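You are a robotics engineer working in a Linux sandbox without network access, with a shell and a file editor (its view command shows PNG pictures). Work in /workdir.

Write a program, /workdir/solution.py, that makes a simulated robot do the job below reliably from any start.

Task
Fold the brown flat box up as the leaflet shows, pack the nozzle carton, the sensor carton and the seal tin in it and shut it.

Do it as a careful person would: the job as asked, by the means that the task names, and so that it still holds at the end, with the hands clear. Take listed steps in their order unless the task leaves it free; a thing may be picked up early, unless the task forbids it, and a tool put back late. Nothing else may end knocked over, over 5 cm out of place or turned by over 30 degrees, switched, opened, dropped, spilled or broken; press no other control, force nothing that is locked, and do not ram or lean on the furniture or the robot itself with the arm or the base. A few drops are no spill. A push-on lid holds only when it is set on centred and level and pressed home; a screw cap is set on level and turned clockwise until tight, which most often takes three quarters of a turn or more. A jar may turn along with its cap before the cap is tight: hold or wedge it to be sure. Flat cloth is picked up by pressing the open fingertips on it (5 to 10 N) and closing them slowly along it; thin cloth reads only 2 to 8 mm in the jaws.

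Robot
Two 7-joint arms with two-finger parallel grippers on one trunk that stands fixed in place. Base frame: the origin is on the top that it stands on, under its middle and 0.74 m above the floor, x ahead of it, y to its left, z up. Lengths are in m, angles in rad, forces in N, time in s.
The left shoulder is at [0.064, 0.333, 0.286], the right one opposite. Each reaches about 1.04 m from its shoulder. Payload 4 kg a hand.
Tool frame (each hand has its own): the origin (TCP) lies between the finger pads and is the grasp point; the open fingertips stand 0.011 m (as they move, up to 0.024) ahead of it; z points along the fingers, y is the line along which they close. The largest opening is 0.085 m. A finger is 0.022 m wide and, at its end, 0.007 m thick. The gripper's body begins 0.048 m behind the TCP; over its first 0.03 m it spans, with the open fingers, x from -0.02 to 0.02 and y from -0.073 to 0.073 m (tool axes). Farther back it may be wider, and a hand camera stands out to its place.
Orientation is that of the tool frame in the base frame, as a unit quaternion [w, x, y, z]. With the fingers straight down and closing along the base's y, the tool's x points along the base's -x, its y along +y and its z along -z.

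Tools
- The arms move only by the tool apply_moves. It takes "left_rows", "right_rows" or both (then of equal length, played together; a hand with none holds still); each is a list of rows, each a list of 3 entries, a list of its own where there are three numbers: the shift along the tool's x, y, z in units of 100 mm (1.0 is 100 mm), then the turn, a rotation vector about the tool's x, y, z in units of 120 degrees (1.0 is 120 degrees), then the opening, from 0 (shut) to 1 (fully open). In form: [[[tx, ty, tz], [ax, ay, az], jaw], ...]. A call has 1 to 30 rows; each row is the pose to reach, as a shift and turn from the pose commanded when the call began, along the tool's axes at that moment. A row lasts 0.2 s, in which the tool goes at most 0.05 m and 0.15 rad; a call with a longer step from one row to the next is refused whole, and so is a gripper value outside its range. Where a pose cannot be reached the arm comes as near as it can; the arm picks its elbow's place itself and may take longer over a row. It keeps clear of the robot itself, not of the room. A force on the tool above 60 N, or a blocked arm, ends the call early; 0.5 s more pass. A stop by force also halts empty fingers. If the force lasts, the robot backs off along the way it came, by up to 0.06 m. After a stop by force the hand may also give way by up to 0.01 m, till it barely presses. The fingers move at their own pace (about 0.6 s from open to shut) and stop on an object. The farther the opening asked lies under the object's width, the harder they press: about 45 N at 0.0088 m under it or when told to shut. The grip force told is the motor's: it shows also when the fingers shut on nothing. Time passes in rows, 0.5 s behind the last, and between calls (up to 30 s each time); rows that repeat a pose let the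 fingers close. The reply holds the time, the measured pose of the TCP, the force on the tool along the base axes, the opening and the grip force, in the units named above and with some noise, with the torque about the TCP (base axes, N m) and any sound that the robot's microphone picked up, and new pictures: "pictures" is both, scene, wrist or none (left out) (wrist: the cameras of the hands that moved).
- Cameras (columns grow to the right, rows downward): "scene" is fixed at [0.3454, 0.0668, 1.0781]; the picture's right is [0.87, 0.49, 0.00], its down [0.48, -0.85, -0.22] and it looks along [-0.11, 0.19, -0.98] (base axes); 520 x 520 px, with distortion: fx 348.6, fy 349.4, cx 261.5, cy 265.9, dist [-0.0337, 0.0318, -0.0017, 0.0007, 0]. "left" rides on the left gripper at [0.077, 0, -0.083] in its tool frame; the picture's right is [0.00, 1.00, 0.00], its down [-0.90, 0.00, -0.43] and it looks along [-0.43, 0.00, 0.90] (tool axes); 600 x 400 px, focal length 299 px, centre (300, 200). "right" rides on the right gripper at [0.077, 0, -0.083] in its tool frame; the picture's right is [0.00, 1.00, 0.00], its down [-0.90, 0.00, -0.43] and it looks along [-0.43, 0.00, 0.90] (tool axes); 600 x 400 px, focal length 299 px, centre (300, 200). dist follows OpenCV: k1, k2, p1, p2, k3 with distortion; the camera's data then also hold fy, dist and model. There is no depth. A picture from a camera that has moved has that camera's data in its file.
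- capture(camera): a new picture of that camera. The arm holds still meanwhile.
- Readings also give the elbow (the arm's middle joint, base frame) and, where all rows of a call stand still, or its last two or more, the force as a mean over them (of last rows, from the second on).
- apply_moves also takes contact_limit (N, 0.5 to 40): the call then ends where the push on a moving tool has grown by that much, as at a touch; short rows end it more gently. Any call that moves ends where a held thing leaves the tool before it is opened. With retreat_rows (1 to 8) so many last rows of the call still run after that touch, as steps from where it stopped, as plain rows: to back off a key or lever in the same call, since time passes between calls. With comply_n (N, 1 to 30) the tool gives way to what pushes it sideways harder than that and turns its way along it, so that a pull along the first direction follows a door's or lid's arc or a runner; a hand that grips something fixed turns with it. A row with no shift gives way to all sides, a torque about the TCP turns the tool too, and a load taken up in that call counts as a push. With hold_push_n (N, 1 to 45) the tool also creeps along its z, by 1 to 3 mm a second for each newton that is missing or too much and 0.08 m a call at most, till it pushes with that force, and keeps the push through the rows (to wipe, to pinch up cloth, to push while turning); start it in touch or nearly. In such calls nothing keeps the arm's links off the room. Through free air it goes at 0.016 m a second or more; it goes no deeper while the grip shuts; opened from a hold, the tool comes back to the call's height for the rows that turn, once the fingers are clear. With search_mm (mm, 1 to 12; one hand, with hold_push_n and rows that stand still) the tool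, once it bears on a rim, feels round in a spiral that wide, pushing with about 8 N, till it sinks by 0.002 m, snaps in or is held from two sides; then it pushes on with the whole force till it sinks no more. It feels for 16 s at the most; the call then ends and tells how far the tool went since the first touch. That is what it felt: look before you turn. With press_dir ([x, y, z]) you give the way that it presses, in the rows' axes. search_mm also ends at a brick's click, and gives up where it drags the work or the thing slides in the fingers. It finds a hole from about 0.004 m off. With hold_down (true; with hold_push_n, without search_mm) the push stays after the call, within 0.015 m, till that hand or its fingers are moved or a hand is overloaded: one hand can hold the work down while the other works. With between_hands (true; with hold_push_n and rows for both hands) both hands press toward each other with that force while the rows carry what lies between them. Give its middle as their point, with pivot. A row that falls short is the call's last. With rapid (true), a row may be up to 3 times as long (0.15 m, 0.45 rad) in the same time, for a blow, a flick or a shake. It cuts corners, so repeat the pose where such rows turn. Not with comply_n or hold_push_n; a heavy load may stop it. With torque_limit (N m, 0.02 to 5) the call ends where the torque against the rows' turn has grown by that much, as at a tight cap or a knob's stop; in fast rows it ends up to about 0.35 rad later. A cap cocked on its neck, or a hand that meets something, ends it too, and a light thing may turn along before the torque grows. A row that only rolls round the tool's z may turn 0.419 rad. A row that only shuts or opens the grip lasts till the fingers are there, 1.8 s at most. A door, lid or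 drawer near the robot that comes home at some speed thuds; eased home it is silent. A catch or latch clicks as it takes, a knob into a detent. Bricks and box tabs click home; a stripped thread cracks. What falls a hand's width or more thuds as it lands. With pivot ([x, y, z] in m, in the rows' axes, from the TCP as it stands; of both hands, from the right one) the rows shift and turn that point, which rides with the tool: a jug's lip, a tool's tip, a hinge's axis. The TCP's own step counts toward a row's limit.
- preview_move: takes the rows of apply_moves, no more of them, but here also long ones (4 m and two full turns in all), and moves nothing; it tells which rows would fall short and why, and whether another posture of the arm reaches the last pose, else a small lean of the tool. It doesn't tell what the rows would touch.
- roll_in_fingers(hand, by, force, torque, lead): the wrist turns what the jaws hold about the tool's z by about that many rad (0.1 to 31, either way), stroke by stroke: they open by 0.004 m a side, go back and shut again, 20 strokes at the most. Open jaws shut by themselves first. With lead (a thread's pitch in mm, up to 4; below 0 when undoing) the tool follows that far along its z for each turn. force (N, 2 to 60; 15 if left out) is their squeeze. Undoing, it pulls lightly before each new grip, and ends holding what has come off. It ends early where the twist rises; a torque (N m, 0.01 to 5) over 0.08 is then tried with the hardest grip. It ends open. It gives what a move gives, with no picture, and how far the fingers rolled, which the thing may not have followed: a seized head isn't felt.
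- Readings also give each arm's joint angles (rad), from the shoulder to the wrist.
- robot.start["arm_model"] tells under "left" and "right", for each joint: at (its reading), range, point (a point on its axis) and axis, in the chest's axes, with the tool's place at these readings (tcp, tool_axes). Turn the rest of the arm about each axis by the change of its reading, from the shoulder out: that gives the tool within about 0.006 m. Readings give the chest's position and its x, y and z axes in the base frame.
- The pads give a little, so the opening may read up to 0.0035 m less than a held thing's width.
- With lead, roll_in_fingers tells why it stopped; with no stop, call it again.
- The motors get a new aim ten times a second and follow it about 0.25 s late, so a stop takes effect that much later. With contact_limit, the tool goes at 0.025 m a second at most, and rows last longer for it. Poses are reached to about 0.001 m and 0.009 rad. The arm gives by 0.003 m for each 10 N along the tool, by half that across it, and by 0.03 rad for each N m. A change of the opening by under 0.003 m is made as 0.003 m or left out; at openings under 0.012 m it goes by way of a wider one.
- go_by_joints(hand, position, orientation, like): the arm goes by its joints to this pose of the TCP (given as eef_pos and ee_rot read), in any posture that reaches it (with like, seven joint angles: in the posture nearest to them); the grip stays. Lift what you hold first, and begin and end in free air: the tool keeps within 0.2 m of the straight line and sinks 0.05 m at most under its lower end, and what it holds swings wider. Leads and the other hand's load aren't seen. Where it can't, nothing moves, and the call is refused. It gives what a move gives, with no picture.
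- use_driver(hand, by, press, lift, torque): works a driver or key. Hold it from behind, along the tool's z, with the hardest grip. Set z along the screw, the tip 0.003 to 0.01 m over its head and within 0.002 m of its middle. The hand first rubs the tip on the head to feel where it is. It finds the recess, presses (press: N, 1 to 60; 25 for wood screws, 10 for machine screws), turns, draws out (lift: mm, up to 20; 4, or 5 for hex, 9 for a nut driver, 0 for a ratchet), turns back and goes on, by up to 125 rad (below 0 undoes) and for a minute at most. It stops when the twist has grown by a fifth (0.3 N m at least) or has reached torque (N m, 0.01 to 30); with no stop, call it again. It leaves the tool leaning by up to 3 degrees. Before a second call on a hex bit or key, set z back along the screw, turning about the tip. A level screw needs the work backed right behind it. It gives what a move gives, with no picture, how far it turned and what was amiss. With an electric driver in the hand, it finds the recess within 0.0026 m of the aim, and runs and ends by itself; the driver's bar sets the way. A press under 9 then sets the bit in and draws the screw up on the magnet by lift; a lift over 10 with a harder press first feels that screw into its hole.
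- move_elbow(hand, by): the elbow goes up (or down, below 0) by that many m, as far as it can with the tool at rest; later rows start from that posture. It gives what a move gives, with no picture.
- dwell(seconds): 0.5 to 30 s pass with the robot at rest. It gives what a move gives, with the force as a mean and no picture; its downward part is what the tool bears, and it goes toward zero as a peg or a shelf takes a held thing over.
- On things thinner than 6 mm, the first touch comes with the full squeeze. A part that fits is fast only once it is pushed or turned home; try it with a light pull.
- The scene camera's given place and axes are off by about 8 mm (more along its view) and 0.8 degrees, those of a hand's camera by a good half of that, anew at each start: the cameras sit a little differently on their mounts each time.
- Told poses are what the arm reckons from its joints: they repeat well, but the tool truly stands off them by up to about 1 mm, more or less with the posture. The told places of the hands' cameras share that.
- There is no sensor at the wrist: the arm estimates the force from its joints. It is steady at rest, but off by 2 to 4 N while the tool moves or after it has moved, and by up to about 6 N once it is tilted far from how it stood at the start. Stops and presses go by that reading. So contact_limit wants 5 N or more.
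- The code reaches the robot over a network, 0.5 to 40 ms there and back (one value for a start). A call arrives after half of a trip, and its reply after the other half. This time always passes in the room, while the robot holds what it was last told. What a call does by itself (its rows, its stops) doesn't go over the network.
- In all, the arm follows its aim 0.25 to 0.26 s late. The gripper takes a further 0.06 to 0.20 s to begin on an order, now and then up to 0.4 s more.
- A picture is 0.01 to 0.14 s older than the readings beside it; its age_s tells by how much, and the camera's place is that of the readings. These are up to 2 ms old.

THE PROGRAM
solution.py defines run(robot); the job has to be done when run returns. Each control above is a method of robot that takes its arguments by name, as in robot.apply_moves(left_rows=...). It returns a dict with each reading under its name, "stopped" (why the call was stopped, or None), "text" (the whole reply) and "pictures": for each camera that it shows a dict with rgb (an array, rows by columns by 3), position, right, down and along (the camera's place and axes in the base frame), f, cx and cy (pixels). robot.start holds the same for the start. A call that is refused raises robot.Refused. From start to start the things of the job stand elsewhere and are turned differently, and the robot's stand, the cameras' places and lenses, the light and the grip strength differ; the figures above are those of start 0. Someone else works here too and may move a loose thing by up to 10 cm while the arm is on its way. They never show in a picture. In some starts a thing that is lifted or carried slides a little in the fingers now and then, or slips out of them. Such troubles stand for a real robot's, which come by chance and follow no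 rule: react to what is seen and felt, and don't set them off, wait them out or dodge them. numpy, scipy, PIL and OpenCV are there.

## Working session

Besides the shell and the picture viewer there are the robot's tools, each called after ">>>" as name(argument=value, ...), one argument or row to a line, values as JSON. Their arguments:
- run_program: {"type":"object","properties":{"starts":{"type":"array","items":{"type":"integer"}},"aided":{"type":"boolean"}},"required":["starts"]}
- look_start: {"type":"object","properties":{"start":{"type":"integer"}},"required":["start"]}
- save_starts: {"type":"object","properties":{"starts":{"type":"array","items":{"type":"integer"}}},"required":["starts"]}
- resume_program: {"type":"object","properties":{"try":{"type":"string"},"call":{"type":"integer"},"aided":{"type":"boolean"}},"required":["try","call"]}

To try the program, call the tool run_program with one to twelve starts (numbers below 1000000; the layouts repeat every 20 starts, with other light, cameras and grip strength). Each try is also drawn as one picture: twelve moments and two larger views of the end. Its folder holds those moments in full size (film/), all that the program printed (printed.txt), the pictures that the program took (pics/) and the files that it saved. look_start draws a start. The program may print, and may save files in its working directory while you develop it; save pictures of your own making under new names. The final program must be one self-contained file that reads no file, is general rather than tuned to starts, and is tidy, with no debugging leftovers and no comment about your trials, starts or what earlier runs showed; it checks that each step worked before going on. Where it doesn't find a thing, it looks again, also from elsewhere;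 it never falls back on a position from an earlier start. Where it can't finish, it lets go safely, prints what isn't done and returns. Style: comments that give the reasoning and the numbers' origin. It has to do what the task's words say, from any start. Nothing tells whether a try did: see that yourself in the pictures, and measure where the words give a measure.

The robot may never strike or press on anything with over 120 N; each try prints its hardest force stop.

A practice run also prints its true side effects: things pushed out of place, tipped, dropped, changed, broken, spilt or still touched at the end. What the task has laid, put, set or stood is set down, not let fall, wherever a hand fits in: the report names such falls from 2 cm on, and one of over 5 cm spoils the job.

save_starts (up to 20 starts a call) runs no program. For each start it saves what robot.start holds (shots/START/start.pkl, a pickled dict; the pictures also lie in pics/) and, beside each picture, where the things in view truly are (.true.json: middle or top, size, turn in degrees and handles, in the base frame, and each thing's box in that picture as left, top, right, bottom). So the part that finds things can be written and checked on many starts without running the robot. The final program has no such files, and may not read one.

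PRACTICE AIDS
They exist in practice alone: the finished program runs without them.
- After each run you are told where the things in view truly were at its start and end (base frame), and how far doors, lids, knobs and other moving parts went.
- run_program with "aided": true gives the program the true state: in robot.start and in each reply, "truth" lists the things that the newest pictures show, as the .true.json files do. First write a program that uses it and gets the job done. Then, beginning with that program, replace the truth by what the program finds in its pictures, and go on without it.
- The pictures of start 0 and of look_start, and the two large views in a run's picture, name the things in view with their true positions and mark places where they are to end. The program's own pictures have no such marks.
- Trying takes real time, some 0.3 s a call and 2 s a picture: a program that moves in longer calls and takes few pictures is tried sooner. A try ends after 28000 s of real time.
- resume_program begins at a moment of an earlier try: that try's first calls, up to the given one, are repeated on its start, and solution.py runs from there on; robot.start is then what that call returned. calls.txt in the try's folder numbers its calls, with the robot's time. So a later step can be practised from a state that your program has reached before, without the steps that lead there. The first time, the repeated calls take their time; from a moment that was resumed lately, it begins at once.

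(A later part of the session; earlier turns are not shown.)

```bash
cd /workdir && cat src/c_plan.py
```

```text
# ---------------------------------------------------------------------------------------------
# Strokes: what a hand does to the card, in the box's frame. Each comes in many variants (spot,
# roll, lean), since the arm bases, the mast and the leaflet leave room for only some of them.
#
# A crease yields at about 0.1 N m and springs back to about 0.6 of the farthest fold, less
# 4 degrees; it takes a few seconds to settle. So a panel that is to stand is bent to 160.
# ---------------------------------------------------------------------------------------------

Stroke = namedtuple("Stroke", "ways R cost")  # ways: (TCP, opening, step a row)

BITE = 0.010  # the finger is sent this far past a cut edge; the arm gives, and pushes with about 13 N
PRESS = 0.009  # a pressing hand is sent this far under the card's face, for about 20 N
AT_EDGE = 4  # so many ways of a lift lead up to the push on the edge
WALL = 0.0492  # the walls' height, from crease to crease
RIM = WALL + CARD
HOLD_GAP = 0.06  # two fingertips this far apart keep the blank from turning
REACH = 0.2022  # from the back wall's crease to the flap's, with the lid straight


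def fingertip_path(crease, outward, track, R):
    """TCP ways that lead the shut fingers' lower leading corner along (out from the crease, height, step)."""
    to_tcp = -tip(0) * R[:, 2] + R[:, 0] * np.sign(R[:, 0] @ outward) * PAD + Z * FINGER * abs(R[2, 1])
    ways = []
    for out, height, step in track:
        ways.append((crease * [1, 1, 0] + outward * out + Z * height + to_tcp if step > 0 else ways[-1][0], 0.0, step))
    return ways


def edge_track(length, bite):
    """Down beside a cut edge, and against it. Pressed on the bench, the finger's corner gets under the card's."""
    return [(length + 0.008, 0.07, 0.045), (length + 0.008, 0.008, 0.016), (length + 0.008, -0.0035, 0.005),
            (length - bite, -0.0035, 0.004)]


def lift_track(length):
    """Flat card offers only its cut edge, and friction there carries it up. It falls back to about 25 degrees.

    The finger may slip over the edge from 20 degrees on, so a short lift first makes room to get under it."""
    def arc(angles):
        bites = np.interp(angles, [20, 45], [BITE, 0.007])
        return [((length - bite) * np.cos(a), (length - bite / 2) * np.sin(a) - 0.002, 0.0055) for a, bite in zip(rad(angles), bites)]

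    start = edge_track(length, BITE)
    return (start + arc([8, 16, 23]) + [(length + 0.005, 0.012, 0.008), (length + 0.005, -0.001, 0.008), (length - BITE, -0.001, 0.005)]
            + arc([8, 16, 24, 32, 40, 48, 56]) + [(0.8 * length, 0.5 * length, 0.008), (length + 0.006, 0.25 * length, 0.008)])


def face_track(radius, angles):
    """Where the outer face of a panel lies, that far from its crease, at these folds."""
    return [(radius * np.cos(a) + CARD / 2 * np.sin(a), radius * np.sin(a) + CARD / 2 * (1 - np.cos(a)), 0.007)
            for a in rad(angles)]


def pushes(crease, outward, spots, track, cameras=(1, -1), leans=(0, 10, -10, 20, -20)):
    """The narrow side of the fingers leads: it is flat right down to the bench, which their back is not."""
    along = np.abs(np.cross(outward, Z))
    strokes = []
    for spot, camera, lean in product(spots, cameras, leans):
        R = downward(outward * camera, 0, lean)
        strokes.append(Stroke(fingertip_path(crease + along * spot, outward, track, R), R, 0.0003 * abs(lean) + 0.03 * abs(spot)))
    return strokes


def flap_strokes(name, length, spots, until, flat):
    """Takes a panel's edge well up the finger, bends it to until, and follows it back so that it doesn't flick."""
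    over = list(np.linspace(90, until, 8))
    track = (lift_track(length) if flat else [(length + 0.006, 0.07, 0.045)]) + [(length + 0.006, 0.003, 0.012)]
    track += [(length * np.cos(a) + CARD / 2, length * (np.sin(a) - 0.27), 0.007) for a in rad([20, 35, 50, 65, 78])]
    track += face_track(0.73 * length, over) + [(0, 0, INSIST)] + face_track(0.73 * length, over[-2::-2] + [80])
    track += [(track[-1][0] + 0.01, 0.07, 0.015)]
    if name in SIDES:
        # A crease sticks anywhere within 7 degrees of its rest. A side that leans in would drive
        # its ears' tips into the base, so the finger goes over it and leaves it leaning out a little.
        inside = -2 * PAD - 0.012
        track += [(inside, 0.065, 0.02), (inside, 0.036, 0.015), (inside + 0.014, 0.036, 0.004), (inside, 0.036, 0.008),
                  (inside, 0.07, 0.02)]
    track += [(track[0][0], 0.07, 0.03)]
    return pushes(PANELS[name].crease, PANELS[name].outward, spots, track)


def front_strokes(side):
    """A push on the far edge would buckle the creases beyond the front wall, so they are lifted by a side edge."""
    strokes = pushes(-Y * 0.170, side * X, [0], edge_track(0.0816, 0.008))
    for ways, _, _ in strokes:
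        start, at_edge = ways[0][0], ways[-1][0]
        ways += [(at_edge + 0.092 * np.array([0, 1 - np.cos(a), np.sin(a)]), 0.0, 0.0075)
                 for a in rad([4, 12, 21, 30, 39, 49, 58, 49, 39, 30])]
        ways += [(ways[-1][0] + side * X * 0.015, 0.0, 0.008), (start, 0.0, 0.03)]
    return strokes


def on_face(angles, name, radius):
    """The y and z of a point on a panel's outer face, that far from its crease."""
    R, t = panel_frames(angles)[name]
    return (R @ (PANELS[name].crease + PANELS[name].outward * radius - Z * CARD / 2) + t)[1:]


def jaw_strokes(spots, track, leans=(0, 10, -10, 20, -20)):
    """The fingers close along the box's y; the track gives (middle of the jaws, height of their ends, opening, step)."""
    strokes = []
    for spot, camera, lean in product(spots, (X, -X), leans):
        R = downward(camera, lean)
        ways = [(np.array([spot, y, z + PAD * abs(R[2, 0])]) - tip(gap) * R[:, 2], gap, step) for y, z, gap, step in track]
        strokes.append(Stroke(ways, R, 0.0003 * abs(lean) + 0.03 * abs(spot)))
    return strokes


def wall_point(state, radius):
    return on_face(dict(zip(("front", "top", "inner"), state)), "inner", radius)


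def roll_strokes(front, top, inner):
    """The fingers stand the front wall up and lay the inner wall over the ears; then they pinch it home.

    All creases yield at about the same torque. The front wall's has the longest lever and folds
    first, as long as the fingers rise faster than the far edge; then the wall top's, till it lies
    on the ears; then the inner wall's. A lone finger curls when its back is pushed, so they stay shut till then."""
    top, inner = max(top, 7), max(inner, 6)
    states = [(f, top, inner) for f in np.linspace(front - 12, 90, 9)]
    states += [(90, bend - max(inner, 12), max(inner, 12)) for bend in (30, 50, 66, 82) if bend > top + inner]
    track = []
    for state in states:
        y, z = wall_point(state, np.interp(sum(state), [120, 180], [0.033, 0.039]))
        if sum(state) < 90:
            y, z = wall_point(state, WALL) - [0, 0.016]
        track.append((y - FINGER, z, 0.0, 0.006))
    (y, z, _, _), (pad, level, _, _) = track[0], track[-1]
    track = [(y - 0.005, 0.115, 0.0, 0.045), (y - 0.005, z, 0.0, 0.02)] + track[1:]
    track += [(pad - gap / 2, level, gap, 0.004) for gap in np.arange(0.014, 0.057, 0.007)]
    # Straight down, till the inner wall's edge lies on the pad. The outer finger closes in on the front wall.
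    for pad, outer, z in ((-0.043, -0.098, 0.048), (-0.043, -0.090, 0.036), (-0.043, -0.086, 0.022), (-0.044, -0.084, 0.0065)):
        track.append(((pad + outer) / 2, z, pad - outer, 0.005))
    return jaw_strokes((0, -0.04, 0.04), track + PINCH_HOME)


# The inner wall's tabs scrape over the base, so the pinch is right beside them.
PINCH_HOME = [(-0.084 + gap / 2, 0.0065, gap, 0.003) for gap in (0.034, 0.028, 0.022, 0.017, 0.012)]
PINCH_HOME += [(-0.0782, 0.0065, 0.03, 0.003), (-0.0782, 0.11, 0.03, 0.02)]


def ear_stroke(name, R, start):
    """The outer finger walks the ear in; the inner one takes it over and crimps it against the side wall.

    A push high on the ear would tip the side wall in and jam the ear's tip on the card beneath. So
    the first part goes to the flat pad, low down, and not to a finger's back, which bulges higher up."""
    side, outward = SIGN[name[-1]] * X, PANELS[name].outward
    crease = side * 0.0865 + outward * 0.078
    across = R[:, 1] * np.sign(R[:, 1] @ side)
    # The corners of a pad, at the finger's end and level with the wall's upper edge.
    pad = np.array([x * R[:, 0] - up * R[:, 2] for x, up in product((-PAD, PAD), (0, 0.03))])

    def touching(fold, radius, back):
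        """Where a pad's end is when its finger, whose back lies that way, touches the ear's outer face."""
        a = rad(fold)
        ear, face = outward * np.cos(a) - side * np.sin(a), side * np.cos(a) + outward * np.sin(a)
        return crease + radius * ear + (CARD / 2 - (np.vstack([pad, pad + back * FINGER]) @ face).min()) * face

    def way(middle, gap, height):
        lowest = PAD * abs(R[2, 0]) + (gap / 2 + FINGER) * abs(R[2, 1])
        return middle * [1, 1, 0] + Z * max(height, 0.008 + lowest) - tip(gap) * R[:, 2], gap, 0.009

    def by_outer(fold, radius, gap):
        return way(touching(fold, radius, across) - across * gap / 2, gap, 0)

    def by_inner(fold, slack, gap=None):
        inner = touching(fold, 0.039, -across)
        gap = gap or max(0.014, (CARD / 2 + slack - (inner - crease) @ side - (pad @ side).min()) / (across @ side))
        return way(inner + across * gap / 2, gap, 0.022)

    ways = [by_outer(fold, 0.042, np.interp(fold, [50, 105], [0.05, 0.032])) for fold in np.linspace(start, 105, 13)]
    ways += [by_outer(105, 0.027, 0.016), by_inner(85, 0, 0.016)]
    # The outer finger passes the wall's end, and then backs the wall.
    ways += [by_inner(fold, np.interp(fold, [100, 140], [0.009, 0])) for fold in np.linspace(85, 163, 7)]
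    ways += [(*ways[-1][:2], REST)] + [by_inner(fold, 0) for fold in np.linspace(150, 88, 6)] + [by_inner(78, 0.005)]
    (first, gap, _), (last, wide, _) = ways[0], ways[-1]
    return [(first + Z * 0.07, gap, 0.04), (first, gap, 0.014), *ways[1:], (last + Z * 0.06, wide, 0.015), (first + Z * 0.07, gap, 0.03)]


def ear_strokes(name, start):
    """Fingers that lean over the ear meet it at its top, and are avoided."""
    face = unit(SIGN[name[-1]] * X + 0.7 * PANELS[name].outward)
    strokes = []
    for camera, lean_x, lean_y in product((Y, -Y), (0, 12, -12, 22, -22), (0, 5, -5, 11, -11, 18, -18)):
        R = downward(camera, lean_x, lean_y)
        over = R[:, 2] @ face
        if over < 0.2:
            strokes.append(Stroke(ear_stroke(name, R, start), R, 0.0002 * (abs(lean_x) + abs(lean_y)) + 0.06 * max(over + 0.03, 0)))
    return strokes


def back_strokes():
    """Pushed while it lies flat, the lid would fold instead of the back wall. Drawn up by the flap, it stays straight."""
    def arc(angles, gap, step):
        return [(0.0815 + (REACH + 0.002) * np.cos(a), 0.018 + (REACH + 0.002) * np.sin(a), gap, step) for a in rad(angles)]

    track = [(0.0835 + REACH, 0.08, 0.06, 0.045)] + arc([0], 0.06, 0.015) + arc([0, 0, *range(5, 66, 10)], 0.0, 0.011)
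    track += arc([65], 0.0, INSIST) + arc([55, 43, 31], 0.0, 0.014) + arc([31], 0.04, 0.014)
    return jaw_strokes((0, -0.03, 0.03), track + [(track[-1][0], 0.17, 0.04, 0.02)], (0, 12, -12, 22, -22, 30, -30))


def lid_track(angles, step):
    """On the lid's outer face, drawing back from its edge as it comes down, to leave room for the other hand."""
    return [(*on_face({"back": 90, "lid": a}, "lid", np.interp(a, [12, 55], [0.125, 0.08])), step) for a in angles]


# The far edge rests 0.024 up the finger while the back wall rises. At 50 degrees the lid no longer
# shoves the box; at 68 the flap swings free over the wall top; at 83 it is well inside.
SWEEP = [(0.30, 0.14, 0.045), (0.30, 0.036, 0.03)]
SWEEP += [(0.0815 + REACH * np.cos(a), REACH * np.sin(a) - 0.024, 0.011) for a in rad(range(20, 91, 10))]
LID_STAGES = [SWEEP + lid_track([12, 22, 32, 41, 50], 0.008), lid_track([60, 68], 0.005), lid_track([75, 83], 0.003),
              lid_track([87, 91], 0.003), [(0.0, 0.12, 0.012)]]
TUCK_LEAN = 22  # the other hand leans out this far, clear of the flap's edge
ON_WALL = (-0.077, RIM + 0.006 * np.tan(rad(TUCK_LEAN)))  # its fingers' end rests on the wall's outer edge


def tuck_track():
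    """The side of the fingers folds the flap in by its edge, which stays 0.009 up them."""
    edges = [on_face({"back": 90, "lid": 67, "flap": f}, "flap", 0.0406) for f in (50, 60, 70, 80, 90, 98, 103)]
    return [(y + 0.009 * np.tan(rad(TUCK_LEAN)), max(z - 0.009, 0.0595), 0.004) for y, z in edges]


def wall_holds():
    """Shut fingers pressed on the wall top from outside."""
    y, z = ON_WALL
    track = [(-y, z + 0.06, 0.045), (-y, z + 0.005, 0.015), (-y, z - PRESS, 0.004)]
    strokes = []
    for spot, lean in product((0, -0.035, 0.035), (0, 12, -12, 22, -22)):
        R = downward(-Y, TUCK_LEAN, lean)
        strokes.append(Stroke(fingertip_path(X * spot, -Y, track, R), R, 0.0002 * abs(lean) + 0.05 * abs(spot)))
    return strokes


def holds(x_range, y_range, obstacles, rows=4):
    """Both fingertips pressed on the card within these bounds, clear of the card that stands or will rise."""
    tree, balls = cKDTree(obstacles), tool_balls(HOLD_GAP)
    strokes = []
    for roll, lean in product(rad(np.arange(0, 360, 45)), (0, 12, -12, 24, -24)):
        R = downward(heading(roll), lean)
        spread = np.abs(R[:2, 1]) * (HOLD_GAP + FINGER) / 2
        for x, y in product(np.linspace(x_range[0] + spread[0], x_range[1] - spread[0], 4),
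                            np.linspace(y_range[0] + spread[1], y_range[1] - spread[1], rows)):
            p = np.array([x, y, CARD + PAD * abs(R[2, 0])]) - tip(HOLD_GAP) * R[:, 2]
            column = np.vstack([p + Z * up + balls[:, :3] @ R.T for up in (0, 0.02, 0.04)])
            if (tree.query(column)[0] - np.tile(balls[:, 3], 3)).min() > 0.005:
                ways = [(p + Z * 0.06, HOLD_GAP, 0.045), (p + Z * 0.005, HOLD_GAP, 0.015), (p - Z * PRESS, HOLD_GAP, 0.004)]
                strokes.append(Stroke(ways, R, 0.0002 * abs(lean)))
    return strokes


def swept(angles, name, folds):
    """The card that stands, and the room that one panel passes through."""
    return raised(np.vstack([card_points({**angles, name: fold}) for fold in folds]))


# ---------------------------------------------------------------------------------------------
# Choosing among the variants. A margin is the least room left, in m.
# ---------------------------------------------------------------------------------------------

ROOMY = 0.02  # more room than this counts for nothing


class Room:
    """What stands on the bench besides the box."""

    def __init__(self):
        self.leaflet = (2, 0, 0)  # middle of its front edge, and the way in which it leans back; far off till seen
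        self.bench = None  # x from, x to, y from, y to
        self.items = {}  # name: place

    def on_bench(self, points):
< truncated lines 273-396 >
... card, edge
        still = self.hold.balls[:, :len(tool_balls(0)) * 2]
        self.apart = np.array([self._apart(balls, still) for balls in self.work.balls])
        self.cost = self.work.cost[:, None] + self.hold.cost
        self.pressed = np.array([[p + R @ [0, side * gap / 2, tip(gap)] for side in (1, -1)]
                                 for (*_, (p, gap, _)), R, _ in holding])
        if edge is not None:
            self.feet = np.array([s.ways[AT_EDGE - 2][0] + tip(0) * s.R[:, 2] for s in strokes])
            # A push that passes the holding fingers far off would turn the blank under them.
            lever = np.abs((self.feet[:, None] - self.pressed.mean(axis=1)) @ np.cross(edge, Z))
            self.cost = self.cost + 0.05 * lever + np.maximum(lever - lever_limit, 0)

    @staticmethod
    def _apart(moving, still):
        moving = moving[moving[:, 3] > 0.015]
        still = still[:, still[0, :, 3] > 0.015]
        square = (still[..., :3] ** 2).sum(-1)[..., None] + (moving[:, :3] ** 2).sum(-1) - 2 * still[..., :3] @ moving[:, :3].T
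        return (np.sqrt(np.maximum(square, 0)) - still[..., 3:] - moving[:, 3]).min(axis=(1, 2))

    def plan(self, place, room, items=()):
        best = NO_PLAN
        if room.card_margin(self.card, place, items) < 0.002:
            return best
        for hand in HANDS:
            other = OTHER[hand]
            work = self.work.margins(hand, place, room, items)
            if self.edge is not None:
                # The fingertip presses on the bench. Just off the bench it would catch on that edge, not the card's.
                inside = room.on_bench(placed(place, self.feet))
                work[(inside < -0.004) & (inside > -0.036)] = -1
            j = np.flatnonzero(work > 0)
            if not len(j):
                continue
            hold = self.hold.margins(other, place, room, items)
            k = np.flatnonzero((hold > 0) & (room.on_bench(placed(place, self.pressed)).min(axis=1) > 0.004))
            if not len(k):
                continue
            # The forearms run from the wrists toward their bases, and may neither cross nor pass the other wrist.
            moving = placed(place, self.work.wrists[j])[..., :2]
            still = placed(place, self.hold.wrists[k, 0])[:, :2]
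            forearms = np.minimum(to_segment(moving, SHOULDER[other][:2], still),
                                  to_segment(still[:, None], SHOULDER[hand][:2], moving[:, 0]).T) - 0.115
            uncrossed = (np.sign(SHOULDER[hand][1]) * (moving[:, :1, 1] - still[:, 1]) + 0.05) / 5
            margin = np.minimum.reduce([self.apart[np.ix_(j, k)], forearms, uncrossed, np.minimum(work[j, None], hold[k])])
            score = np.where(margin > 0, margin - self.cost[np.ix_(j, k)], -1)
            a, b = np.unravel_index(np.argmax(score), score.shape)
            if score[a, b] > best.score:
                best = Plan(score[a, b], hand, self.work.strokes[j[a]], self.hold.strokes[k[b]], self, (j[a], k[b]))
        return best

    def distrust(self, plan):
        """A stroke that has failed is next tried in another variant, if there is one."""
        self.cost[plan.choice[0]] += 0.006
        self.cost[:, plan.choice[1]] += 0.006


BASE = (-0.072, 0.072), (-0.066, 0.066)  # where fingertips are well on the base
LID = (-0.068, 0.068), (0.145, 0.27)
SIDES = ("side+", "side-")
UPRIGHTS = ("upright+", "upright-")
EARS = ("front ear+", "front ear-", "back ear+", "back ear-")
FRONT_EDGES = ("front+", "front-")
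WINGS = ("wing+", "wing-")
WALLS_UP = dict.fromkeys(SIDES, 86)
EARS_IN = {**WALLS_UP, **dict.fromkeys(EARS, 85)}
TRAY = {**EARS_IN, **dict.fromkeys(SIDES + ("front", "top", "inner"), 90)}
READY = {**TRAY, **dict.fromkeys(WINGS, 93), "flap": 60}


def ears_at(folds):
    return raised(np.vstack([card_points({**WALLS_UP, **dict.fromkeys(EARS, fold)}) for fold in folds]))


@lru_cache(None)
def fold_for(name, flat=True):
    """The fold that brings this panel up, whichever of its fellows stand already."""
    outward = PANELS[name].outward if name in PANELS else None
    edge = outward if flat else None
    if name in SIDES:
        strokes = flap_strokes(name, WALL, (0, -0.03, 0.03, -0.06, 0.06), 162, flat)
        holding = holds(*BASE, swept(WALLS_UP, name, range(15, 165, 15)))
        return Fold(strokes, holding, swept({}, name, range(15, 165, 15)), edge)
    if name in EARS:
        card = np.vstack([swept(EARS_IN, name, range(0, 180, 15)), ears_at(range(-45, 110, 25))])
        holding = holds(BASE[0], sorted(outward[1] * np.array([0.06, -0.18])), card, 6)
        # Folding the side wall over has bent the ear outward, to about -43 degrees.
        return Fold(ear_strokes(name, -55 if flat else 3), holding, swept(WALLS_UP, name, (-30, 0, 30, 60)))
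    if name in FRONT_EDGES:
        card = swept(EARS_IN, "front", range(15, 75, 10))
        return Fold(front_strokes(SIGN[name[-1]]), holds(*BASE, np.vstack([card, ears_at([103])]), 5), card, SIGN[name[-1]] * X, 0.125)
    if name == "back":
        return Fold(back_strokes(), wall_holds(), swept(READY, "back", range(0, 70, 8)))
    if name == "lid":
        strokes = pushes(np.zeros(3), Y, (0, -0.035, 0.035), sum(LID_STAGES, []), [1], (0, 12, -12, 22, -22, 30, -30))
        return Fold(strokes, wall_holds(), swept(READY, "back", range(20, 95, 8)))
    if name == "flap":
        # The flap must stay springy: its push on the front wall is all that keeps the lid shut.
        strokes = flap_strokes(name, 0.0406, (0, -0.025, 0.025, -0.05, 0.05), 118, flat)
    else:
        strokes = flap_strokes(name, 0.0413, (0.014, -0.012, 0.04), 164, flat)
    holding = holds(*LID, swept(READY, name, range(15, 180, 15)))
    return Fold(strokes, holding, swept(TRAY, name, range(15, 105, 15)), edge)


@lru_cache(None)
def roll_for(front, top, inner):
    card = np.vstack([swept(EARS_IN, "front", range(30, 105, 15)), swept({**EARS_IN, "front": 90}, "top", range(30, 180, 30))])
    return Fold(roll_strokes(front, top, inner), holds(BASE[0], (0, 0.115), np.vstack([card, ears_at([103])]), 5), card)


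@lru_cache(None)
def seats():
    """Shut fingers pressed on the wall top, to click its tabs into the base."""
    track = [(-0.0775, RIM + 0.06, 0.0, 0.045), (-0.0775, RIM + 0.006, 0.0, 0.015), (-0.0775, RIM - 0.005, 0.0, 0.003)]
    return Variants(jaw_strokes((0, -0.03, 0.03), track))


@lru_cache(None)
def drags():
    """The flat blank has nothing to grip. It follows fingertips pressed on it with about 9 N, by 0.6 of their way."""
    strokes = holds((-0.05, 0.05), (-0.045, 0.045), Z[None] * 9, 3)
    return Variants([Stroke(ways[:2] + [(ways[2][0] + Z * (PRESS - 0.004), HOLD_GAP, 0.004)], R, cost) for ways, R, cost in strokes])


@lru_cache(None)
def pinches(name):
    """Grips on a standing side wall, which set it upright, and by which the box is slid."""
    strokes = []
    for spot, side, lean in product((0, -0.04, 0.04), (1, -1), (0, 15, -15, 30, -30)):
        R = downward(Y * side, lean)
        p = np.array([SIGN[name[-1]] * 0.0865, spot, 0.026 + PAD * abs(R[2, 0])]) - tip(0) * R[:, 2]
        strokes.append(Stroke([(p + Z * 0.06, 0.04, 0.045), (p, 0.04, 0.012)], R, 0.0002 * abs(lean) + 0.05 * abs(spot)))
    return Variants(strokes)


def between(a, b, fraction):
    return np.array(a) + fraction * np.array([b[0] - a[0], b[1] - a[1], wrap(b[2] - a[2])])


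def standing(angles):
    return [side for side in SIDES if angles[side] > 60]


class Slides:
    """The places to which the box can be slid from start, on a lattice, and the shortest ways there."""
    SCALE = np.array([1, 1, 0.2])  # a turn moves the blank's far parts by about 0.2 m a radian

    def __init__(self, angles, start, room):
        self.square = np.round(start[2] / np.pi) * np.pi
        points, sides = card_points(angles), standing(angles)
        yaws = self.square + rad(np.arange(-56, 57, 7)) if sides else [start[2]]
        lattice = product(np.arange(0.02, 0.31, 0.015), np.arange(-0.3, 0.31, 0.025), yaws)
        places = np.array([start, *lattice])
        # The blank's middle of mass stays well on the bench.
        margin = np.array([min(room.card_margin(points, place), room.on_bench(placed(place, points.mean(axis=0))) - 0.035)
                           for place in places])
        # The box may begin in a tight spot; it may then stay as tight while it leaves.
        near = np.linalg.norm((places - start) * self.SCALE, axis=1) < 0.06
        able = margin > np.where(near, min(margin[0] - 0.001, 0.005), 0.005)
        self.places, self.margin = places[able], margin[able]
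        self.in_way = [{name for name in room.items if room.item_distance(placed(place, points), name).min() < 0.006}
                       for place in self.places]
        self.in_way[0] = set()
        options = list(product(HANDS, [pinches(side) for side in sides] or [drags()]))
        self.strokes = [(hand, stroke) for hand, variants in options for stroke in variants.strokes]
        self.cost = np.concatenate([variants.cost for _, variants in options])
        self.grips = np.array([np.concatenate([variants.margins(hand, place, room) for hand, variants in options])
                               for place in self.places])
        i, j = cKDTree(self.places * self.SCALE).query_pairs(0.04, output_type="ndarray").T
        held = ((self.grips[i] > 0.002) & (self.grips[j] > 0.002)).any(axis=1)
        i, j = i[held], j[held]
        toll = 1 + 100 * np.maximum(0.015 - self.margin, 0) + 3 * np.array([len(names) for names in self.in_way])
        length = np.linalg.norm((self.places[i] - self.places[j]) * self.SCALE, axis=1) * (toll[i] + toll[j]) / 2
        graph = coo_matrix((length + 1e-6, (i, j)), shape=(len(toll),) * 2)
        self.length, self.previous = dijkstra(graph, directed=False, indices=0, return_predecessors=True)

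    def way(self, end):
        way = [end]
        while way[0]:
            way.insert(0, self.previous[way[0]])
        return way

    def plan(self, way, longest):
        """The grip that takes the box farthest along the way, and the places that it passes."""
        margins = np.minimum.accumulate(self.grips[way])
        gone = np.linalg.norm((self.places[way] - self.places[0]) * self.SCALE, axis=1)
        count = np.sum((margins.max(axis=1) > 0.002) & (np.maximum.accumulate(gone) < longest))
        score = np.where(margins[count - 1] > 0.002, margins[count - 1] - self.cost, -1)
        return Plan(score.max(), *self.strokes[score.argmax()]), self.places[way[:count]]


# Where the items go, in the box's frame: a finger's room apart, clear of the wings, which come down
# along the side walls, and of the flap, which swings in behind the front wall.
SLOTS = {"nozzle carton": (-0.031, -0.009), "sensor carton": (-0.014, 0.047), "seal tin": (0.043, -0.010)}
GRIP_LEANS = (0, 8, -8, 17, -17, 30, -30, 43, -43, 55, -55)  # the steep ones reach in under the own shoulder


@lru_cache(None)
def grips(name, slack, floor):
    """The jaws round an item's width, open by slack more, with their ends just over the floor that it lies on."""
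    width = ITEMS[name][1]
    strokes = []
    for roll, lean in product(range(0, 360, 30 if name == "seal tin" else 180), GRIP_LEANS):
        R = downward(heading(rad(roll)), lean)
        p = Z * (floor + 0.004 + PAD * abs(R[2, 0])) - tip(width) * R[:, 2]
        ways = [(p + Z * 0.08, width + slack, 0.045), (p + Z * 0.03, width + slack, 0.02), (p, width + slack, 0.008)]
        strokes.append(Stroke(ways, R, 0.0002 * abs(lean)))
    return Variants(strokes)


Carry = namedtuple("Carry", "score hand take put target")


def plan_carry(name, target, room, box, angles, contents=(), hands=HANDS):
    """The hand and the grips to take an item and to set it down at target; the lean has to be the same in both."""
    tops = [placed(place, item_corners(other, 0.01)) for other, place in contents if other != name]
    card = cKDTree(placed(box, np.vstack([raised(card_points(angles)), Z * 9] + tops)))
    others = [other for other in room.items if other != name]
    ends = [(grips(name, slack, floor_at(box, angles, place)), place) for slack, place in ((0.02, room.items[name]), (0.008, target))]
    best = Carry(-1, None, None, None, None)
    for hand in hands:
        scores = []
        for variants, place in ends:
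            margin = variants.margins(hand, place, room, others, card)
            scores.append(np.where(margin > 0, margin - variants.cost, -1).reshape(-1, len(GRIP_LEANS)))
        worse = np.minimum(*(score.max(axis=0) for score in scores))
        lean = worse.argmax()
        if worse[lean] > best.score:
            take, put = (variants.strokes[score[:, lean].argmax() * len(GRIP_LEANS) + lean] for (variants, _), score in zip(ends, scores))
            best = Carry(worse[lean], hand, take, put, np.array(target))
    return best


def floor_at(box, angles, place):
    x, y, _ = unplaced(box, [place[0], place[1], 0])
    return CARD if abs(x) < 0.0865 and -0.0815 < y < (0.28 if angles.get("back", 0) < 10 else 0.0815) else 0.0


LENS = np.array([0.077, 0, -0.083])
LENS_AXES = np.array([[0, 1, 0], [-0.9, 0, -0.43], [-0.43, 0, 0.9]])  # right, down and along, in the tool's axes


def plan_view(hand, points, room, rolls=(0, 40, -40, 80, -80), apart_from=None):
    """A score and a pose at travel height from which the hand's camera shows the most of these points, the most squarely."""
    middle = (points.min(axis=0) + points.max(axis=0)) / 2
    points = points[::len(points) // 60 + 1]
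    out = middle - SHOULDER[hand]
    bearing = np.clip(np.arctan2(out[1], out[0]), -0.6, 0.6)
    p = (grid((-0.16, 0.17), (-0.16, 0.17), 0.04, HIGH) + middle * [1, 1, 0]).reshape(-1, 3)
    best = -np.inf, None, None
    for roll, lean in product(rolls, (0, 15, -12)):
        R = downward(heading(bearing + rad(roll)), lean)
        eye, wrist = p + R @ LENS, p - WRIST * R[:, 2]
        rays = points - eye[:, None]
        right, down, along = np.moveaxis(rays @ R @ LENS_AXES.T, -1, 0)
        shown = (np.abs(right) < 0.95 * along) & (down > -0.63 * along) & (down < 0.13 * along)
        shown &= room.robot_distance(points - rays * np.linspace(0.1, 0.8, 5)[:, None, None, None]).min(axis=0) > 0
        score = shown.mean(axis=1) - 0.6 * np.linalg.norm((eye - middle)[:, :2], axis=1) - 0.0004 * abs(roll)
        if apart_from is not None:
            score += 1.5 * np.minimum(np.linalg.norm(eye - apart_from, axis=1), 0.15)
        balls = tool_balls(OPEN)
        clear = (room.hand_distance(p[:, None] + balls[:, :3] @ R.T) - balls[:, 3]).min(axis=1)
        reach = reach_margin(hand, wrist, R[:, 0])
        off_other = np.linalg.norm((wrist - SHOULDER[OTHER[hand]])[:, :2], axis=1) > 0.22
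        score[(clear < 0.015) | (reach < -0.01) | ~off_other | (np.linalg.norm(wrist - SHOULDER[hand], axis=1) > 0.7)] = -np.inf
        if score.max() > best[0]:
            best = score.max(), p[score.argmax()], R
    return best
```

```bash
cd /workdir && sed -n 270,400p src/c_plan.py
```

```text
        self.items = {}  # name: place

    def on_bench(self, points):
        """How far the points lie inside the bench's edges."""
        x0, x1, y0, y1 = self.bench
        return np.minimum(points[..., :2] - [x0, y0], [x1, y1] - points[..., :2]).min(axis=-1)

    @staticmethod
    def robot_distance(points):
        """To the arm bases and the mast, which leans back by 1 in 4; all are about 0.1 across."""
        x, y, z = np.moveaxis(points, -1, 0)
        bases = np.maximum(np.hypot(x - 0.06, np.abs(y) - 0.33), z - 0.3)
        return np.minimum(bases, np.hypot(x + 0.25 * z, y)) - 0.05

    def leaflet_distance(self, points):
        """It is 0.42 wide, 0.193 deep and 0.265 tall, and its face slopes back by 0.52 in 1."""
        depth, across, z = np.moveaxis(unplaced(self.leaflet, points), -1, 0)
        return np.maximum.reduce([np.abs(across) - 0.21, (0.52 * z - depth) / 1.127, z - 0.265, depth - 0.193])

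    def item_distance(self, points, name):
        local = np.abs(unplaced(self.items[name], points)) - [*np.array(ITEMS[name]) / 2, ITEM_HEIGHT]
        return local.max(axis=-1)

    def hand_distance(self, points, items=()):
        # The robot's own guard keeps 0.008 more. The pegboard stands beyond the limits in x, before or behind.
        x = points[..., 0]
        return np.minimum.reduce([self.robot_distance(points) - 0.008, self.leaflet_distance(points), 0.56 - x, x + 0.27]
                                 + [self.item_distance(points, name) for name in items])

    def card_margin(self, points, place, items=()):
        """Flat card slips under the rims of the arm bases and the mast; standing card does not."""
        points = placed(place, points)
        margins = [self.robot_distance(raised(points)).min(initial=1), self.leaflet_distance(points).min(),
                   self.on_bench(placed(place, PANELS["base"].outline)).min() + OVERHANG]
        return min(margins + [self.item_distance(points, name).min() for name in items])


OVERHANG = 0.03  # the base may stand out over the bench's edge by a sixth of its width


class Variants:
    """The variants of a stroke, with the room that each takes up on its way, and down and up from travel height."""

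    def __init__(self, strokes):
        self.strokes = strokes
        self.cost = np.array([s.cost for s in strokes])
        self.camera = np.array([s.R[:, 0] for s in strokes])
        self.spot = np.array([s.ways[len(s.ways) // 2][0] for s in strokes])
        telling = self._telling(strokes[0].ways)
        balls, tcps = [], []
        for ways, R, _ in strokes:
            poses = [ways[i][:2] for i in telling]
            ends = [ways[0]] + [ways[-1]] * (len(ways) > 3)
            poses += [(np.array([p[0], p[1], z]), gap) for p, gap, _ in ends for z in (0.16, 0.24, HIGH)]
            balls.append(np.vstack([hand_balls(p, R, gap) for p, gap in poses]))
            tcps.append([p for p, _ in poses])
        self.balls, self.tcps = np.array(balls), np.array(tcps)
        self.wrists = self.tcps - WRIST * np.array([s.R[:, 2] for s in strokes])[:, None]

    @staticmethod
    def _telling(ways):
        chosen = [0]
        for i, (p, _, _) in enumerate(ways):
            if min(np.linalg.norm(p - ways[j][0]) for j in chosen) > 0.025:
                chosen.append(i)
        lowest = int(np.argmin([p[2] for p, _, _ in ways]))
        return sorted({*chosen, lowest})

    def margins(self, hand, place, room, items=(), card=None):
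        reach = reach_margin(hand, placed(place, self.wrists), (self.camera @ rot(Z * place[2]).T)[:, None])
        # The robot's own guard keeps the TCP 0.075 off a line in the mast's front.
        x, y, z = np.moveaxis(placed(place, self.tcps), -1, 0)
        margin = np.minimum(np.minimum(reach, np.hypot(x - 0.046 + 0.25 * z, y) - 0.075).min(axis=1), ROOMY)
        able = margin > 0
        balls = self.balls[able]
        points = placed(place, balls[..., :3])
        clear = room.hand_distance(points, items)
        if card is not None:
            clear = np.minimum(clear, card.query(points)[0] + 0.005)  # the fingers are flatter than their balls
        margin[able] = np.minimum(margin[able], (clear - balls[..., 3]).min(axis=1, initial=1))
        return margin


def reach_margin(hand, wrist, camera):
    """The elbow folds till the wrist is 0.245 from the shoulder; the last joint ends with the camera toward it.

    The arm would meet the mast 100 degrees in from straight ahead; the first joint ends 160 degrees out."""
    arm = wrist - SHOULDER[hand]
    facing = (unit(arm[..., :2]) * unit(camera[..., :2])).sum(axis=-1)
    inward = -arm[..., 1] * np.sign(SHOULDER[hand][1])
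    off_mast = np.maximum(arm[..., 0] + 0.19 * inward + 0.01, -0.09 - inward)
    return np.minimum.reduce([(np.hypot(arm[..., 0], arm[..., 1]) - 0.24) / 2, (0.72 - np.linalg.norm(arm, axis=-1)) / 2,
                              (facing + 0.9) / 10, off_mast / 3])


def to_segment(points, start, ends):
    """Distances on the bench plan from points (j, n, 2) to the segments from start to ends (k, 2), least over n."""
    way = ends - start
    offset = points - start
    along = np.clip(offset @ way.T / (way ** 2).sum(-1), 0, 1)
    return np.linalg.norm(offset[:, :, None] - along[..., None] * way, axis=-1).min(axis=1)


Plan = namedtuple("Plan", "score hand stroke hold fold choice", defaults=[None] * 5)
NO_PLAN = Plan(-1)


def best_of(plans):
    return max(plans, key=lambda plan: plan.score, default=NO_PLAN)


def plan_alone(variants, places, room, items=(), hands=HANDS):
    """The best hand and variant for a stroke that has to fit at all these places."""
    best = NO_PLAN
    for hand in hands:
        margin = np.min([variants.margins(hand, place, room, items) for place in places], axis=0)
        score = np.where(margin > 0.002, margin - variants.cost, -1)
        if score.max() > best.score:
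            best = Plan(score.max(), hand, variants.strokes[score.argmax()])
    return best


class Fold:
    """A stroke of one hand while the other holds the box down. A lift gives the outward side of the edge it pushes."""

    def __init__(self, strokes, holding, card, edge=None, lever_limit=0.04):
        self.work, self.hold, self.card, self.edge = Variants(strokes), Variants(holding), card, edge
        still = self.hold.balls[:, :len(tool_balls(0)) * 2]
        self.apart = np.array([self._apart(balls, still) for balls in self.work.balls])
        self.cost = self.work.cost[:, None] + self.hold.cost
        self.pressed = np.array([[p + R @ [0, side * gap / 2, tip(gap)] for side in (1, -1)]
```

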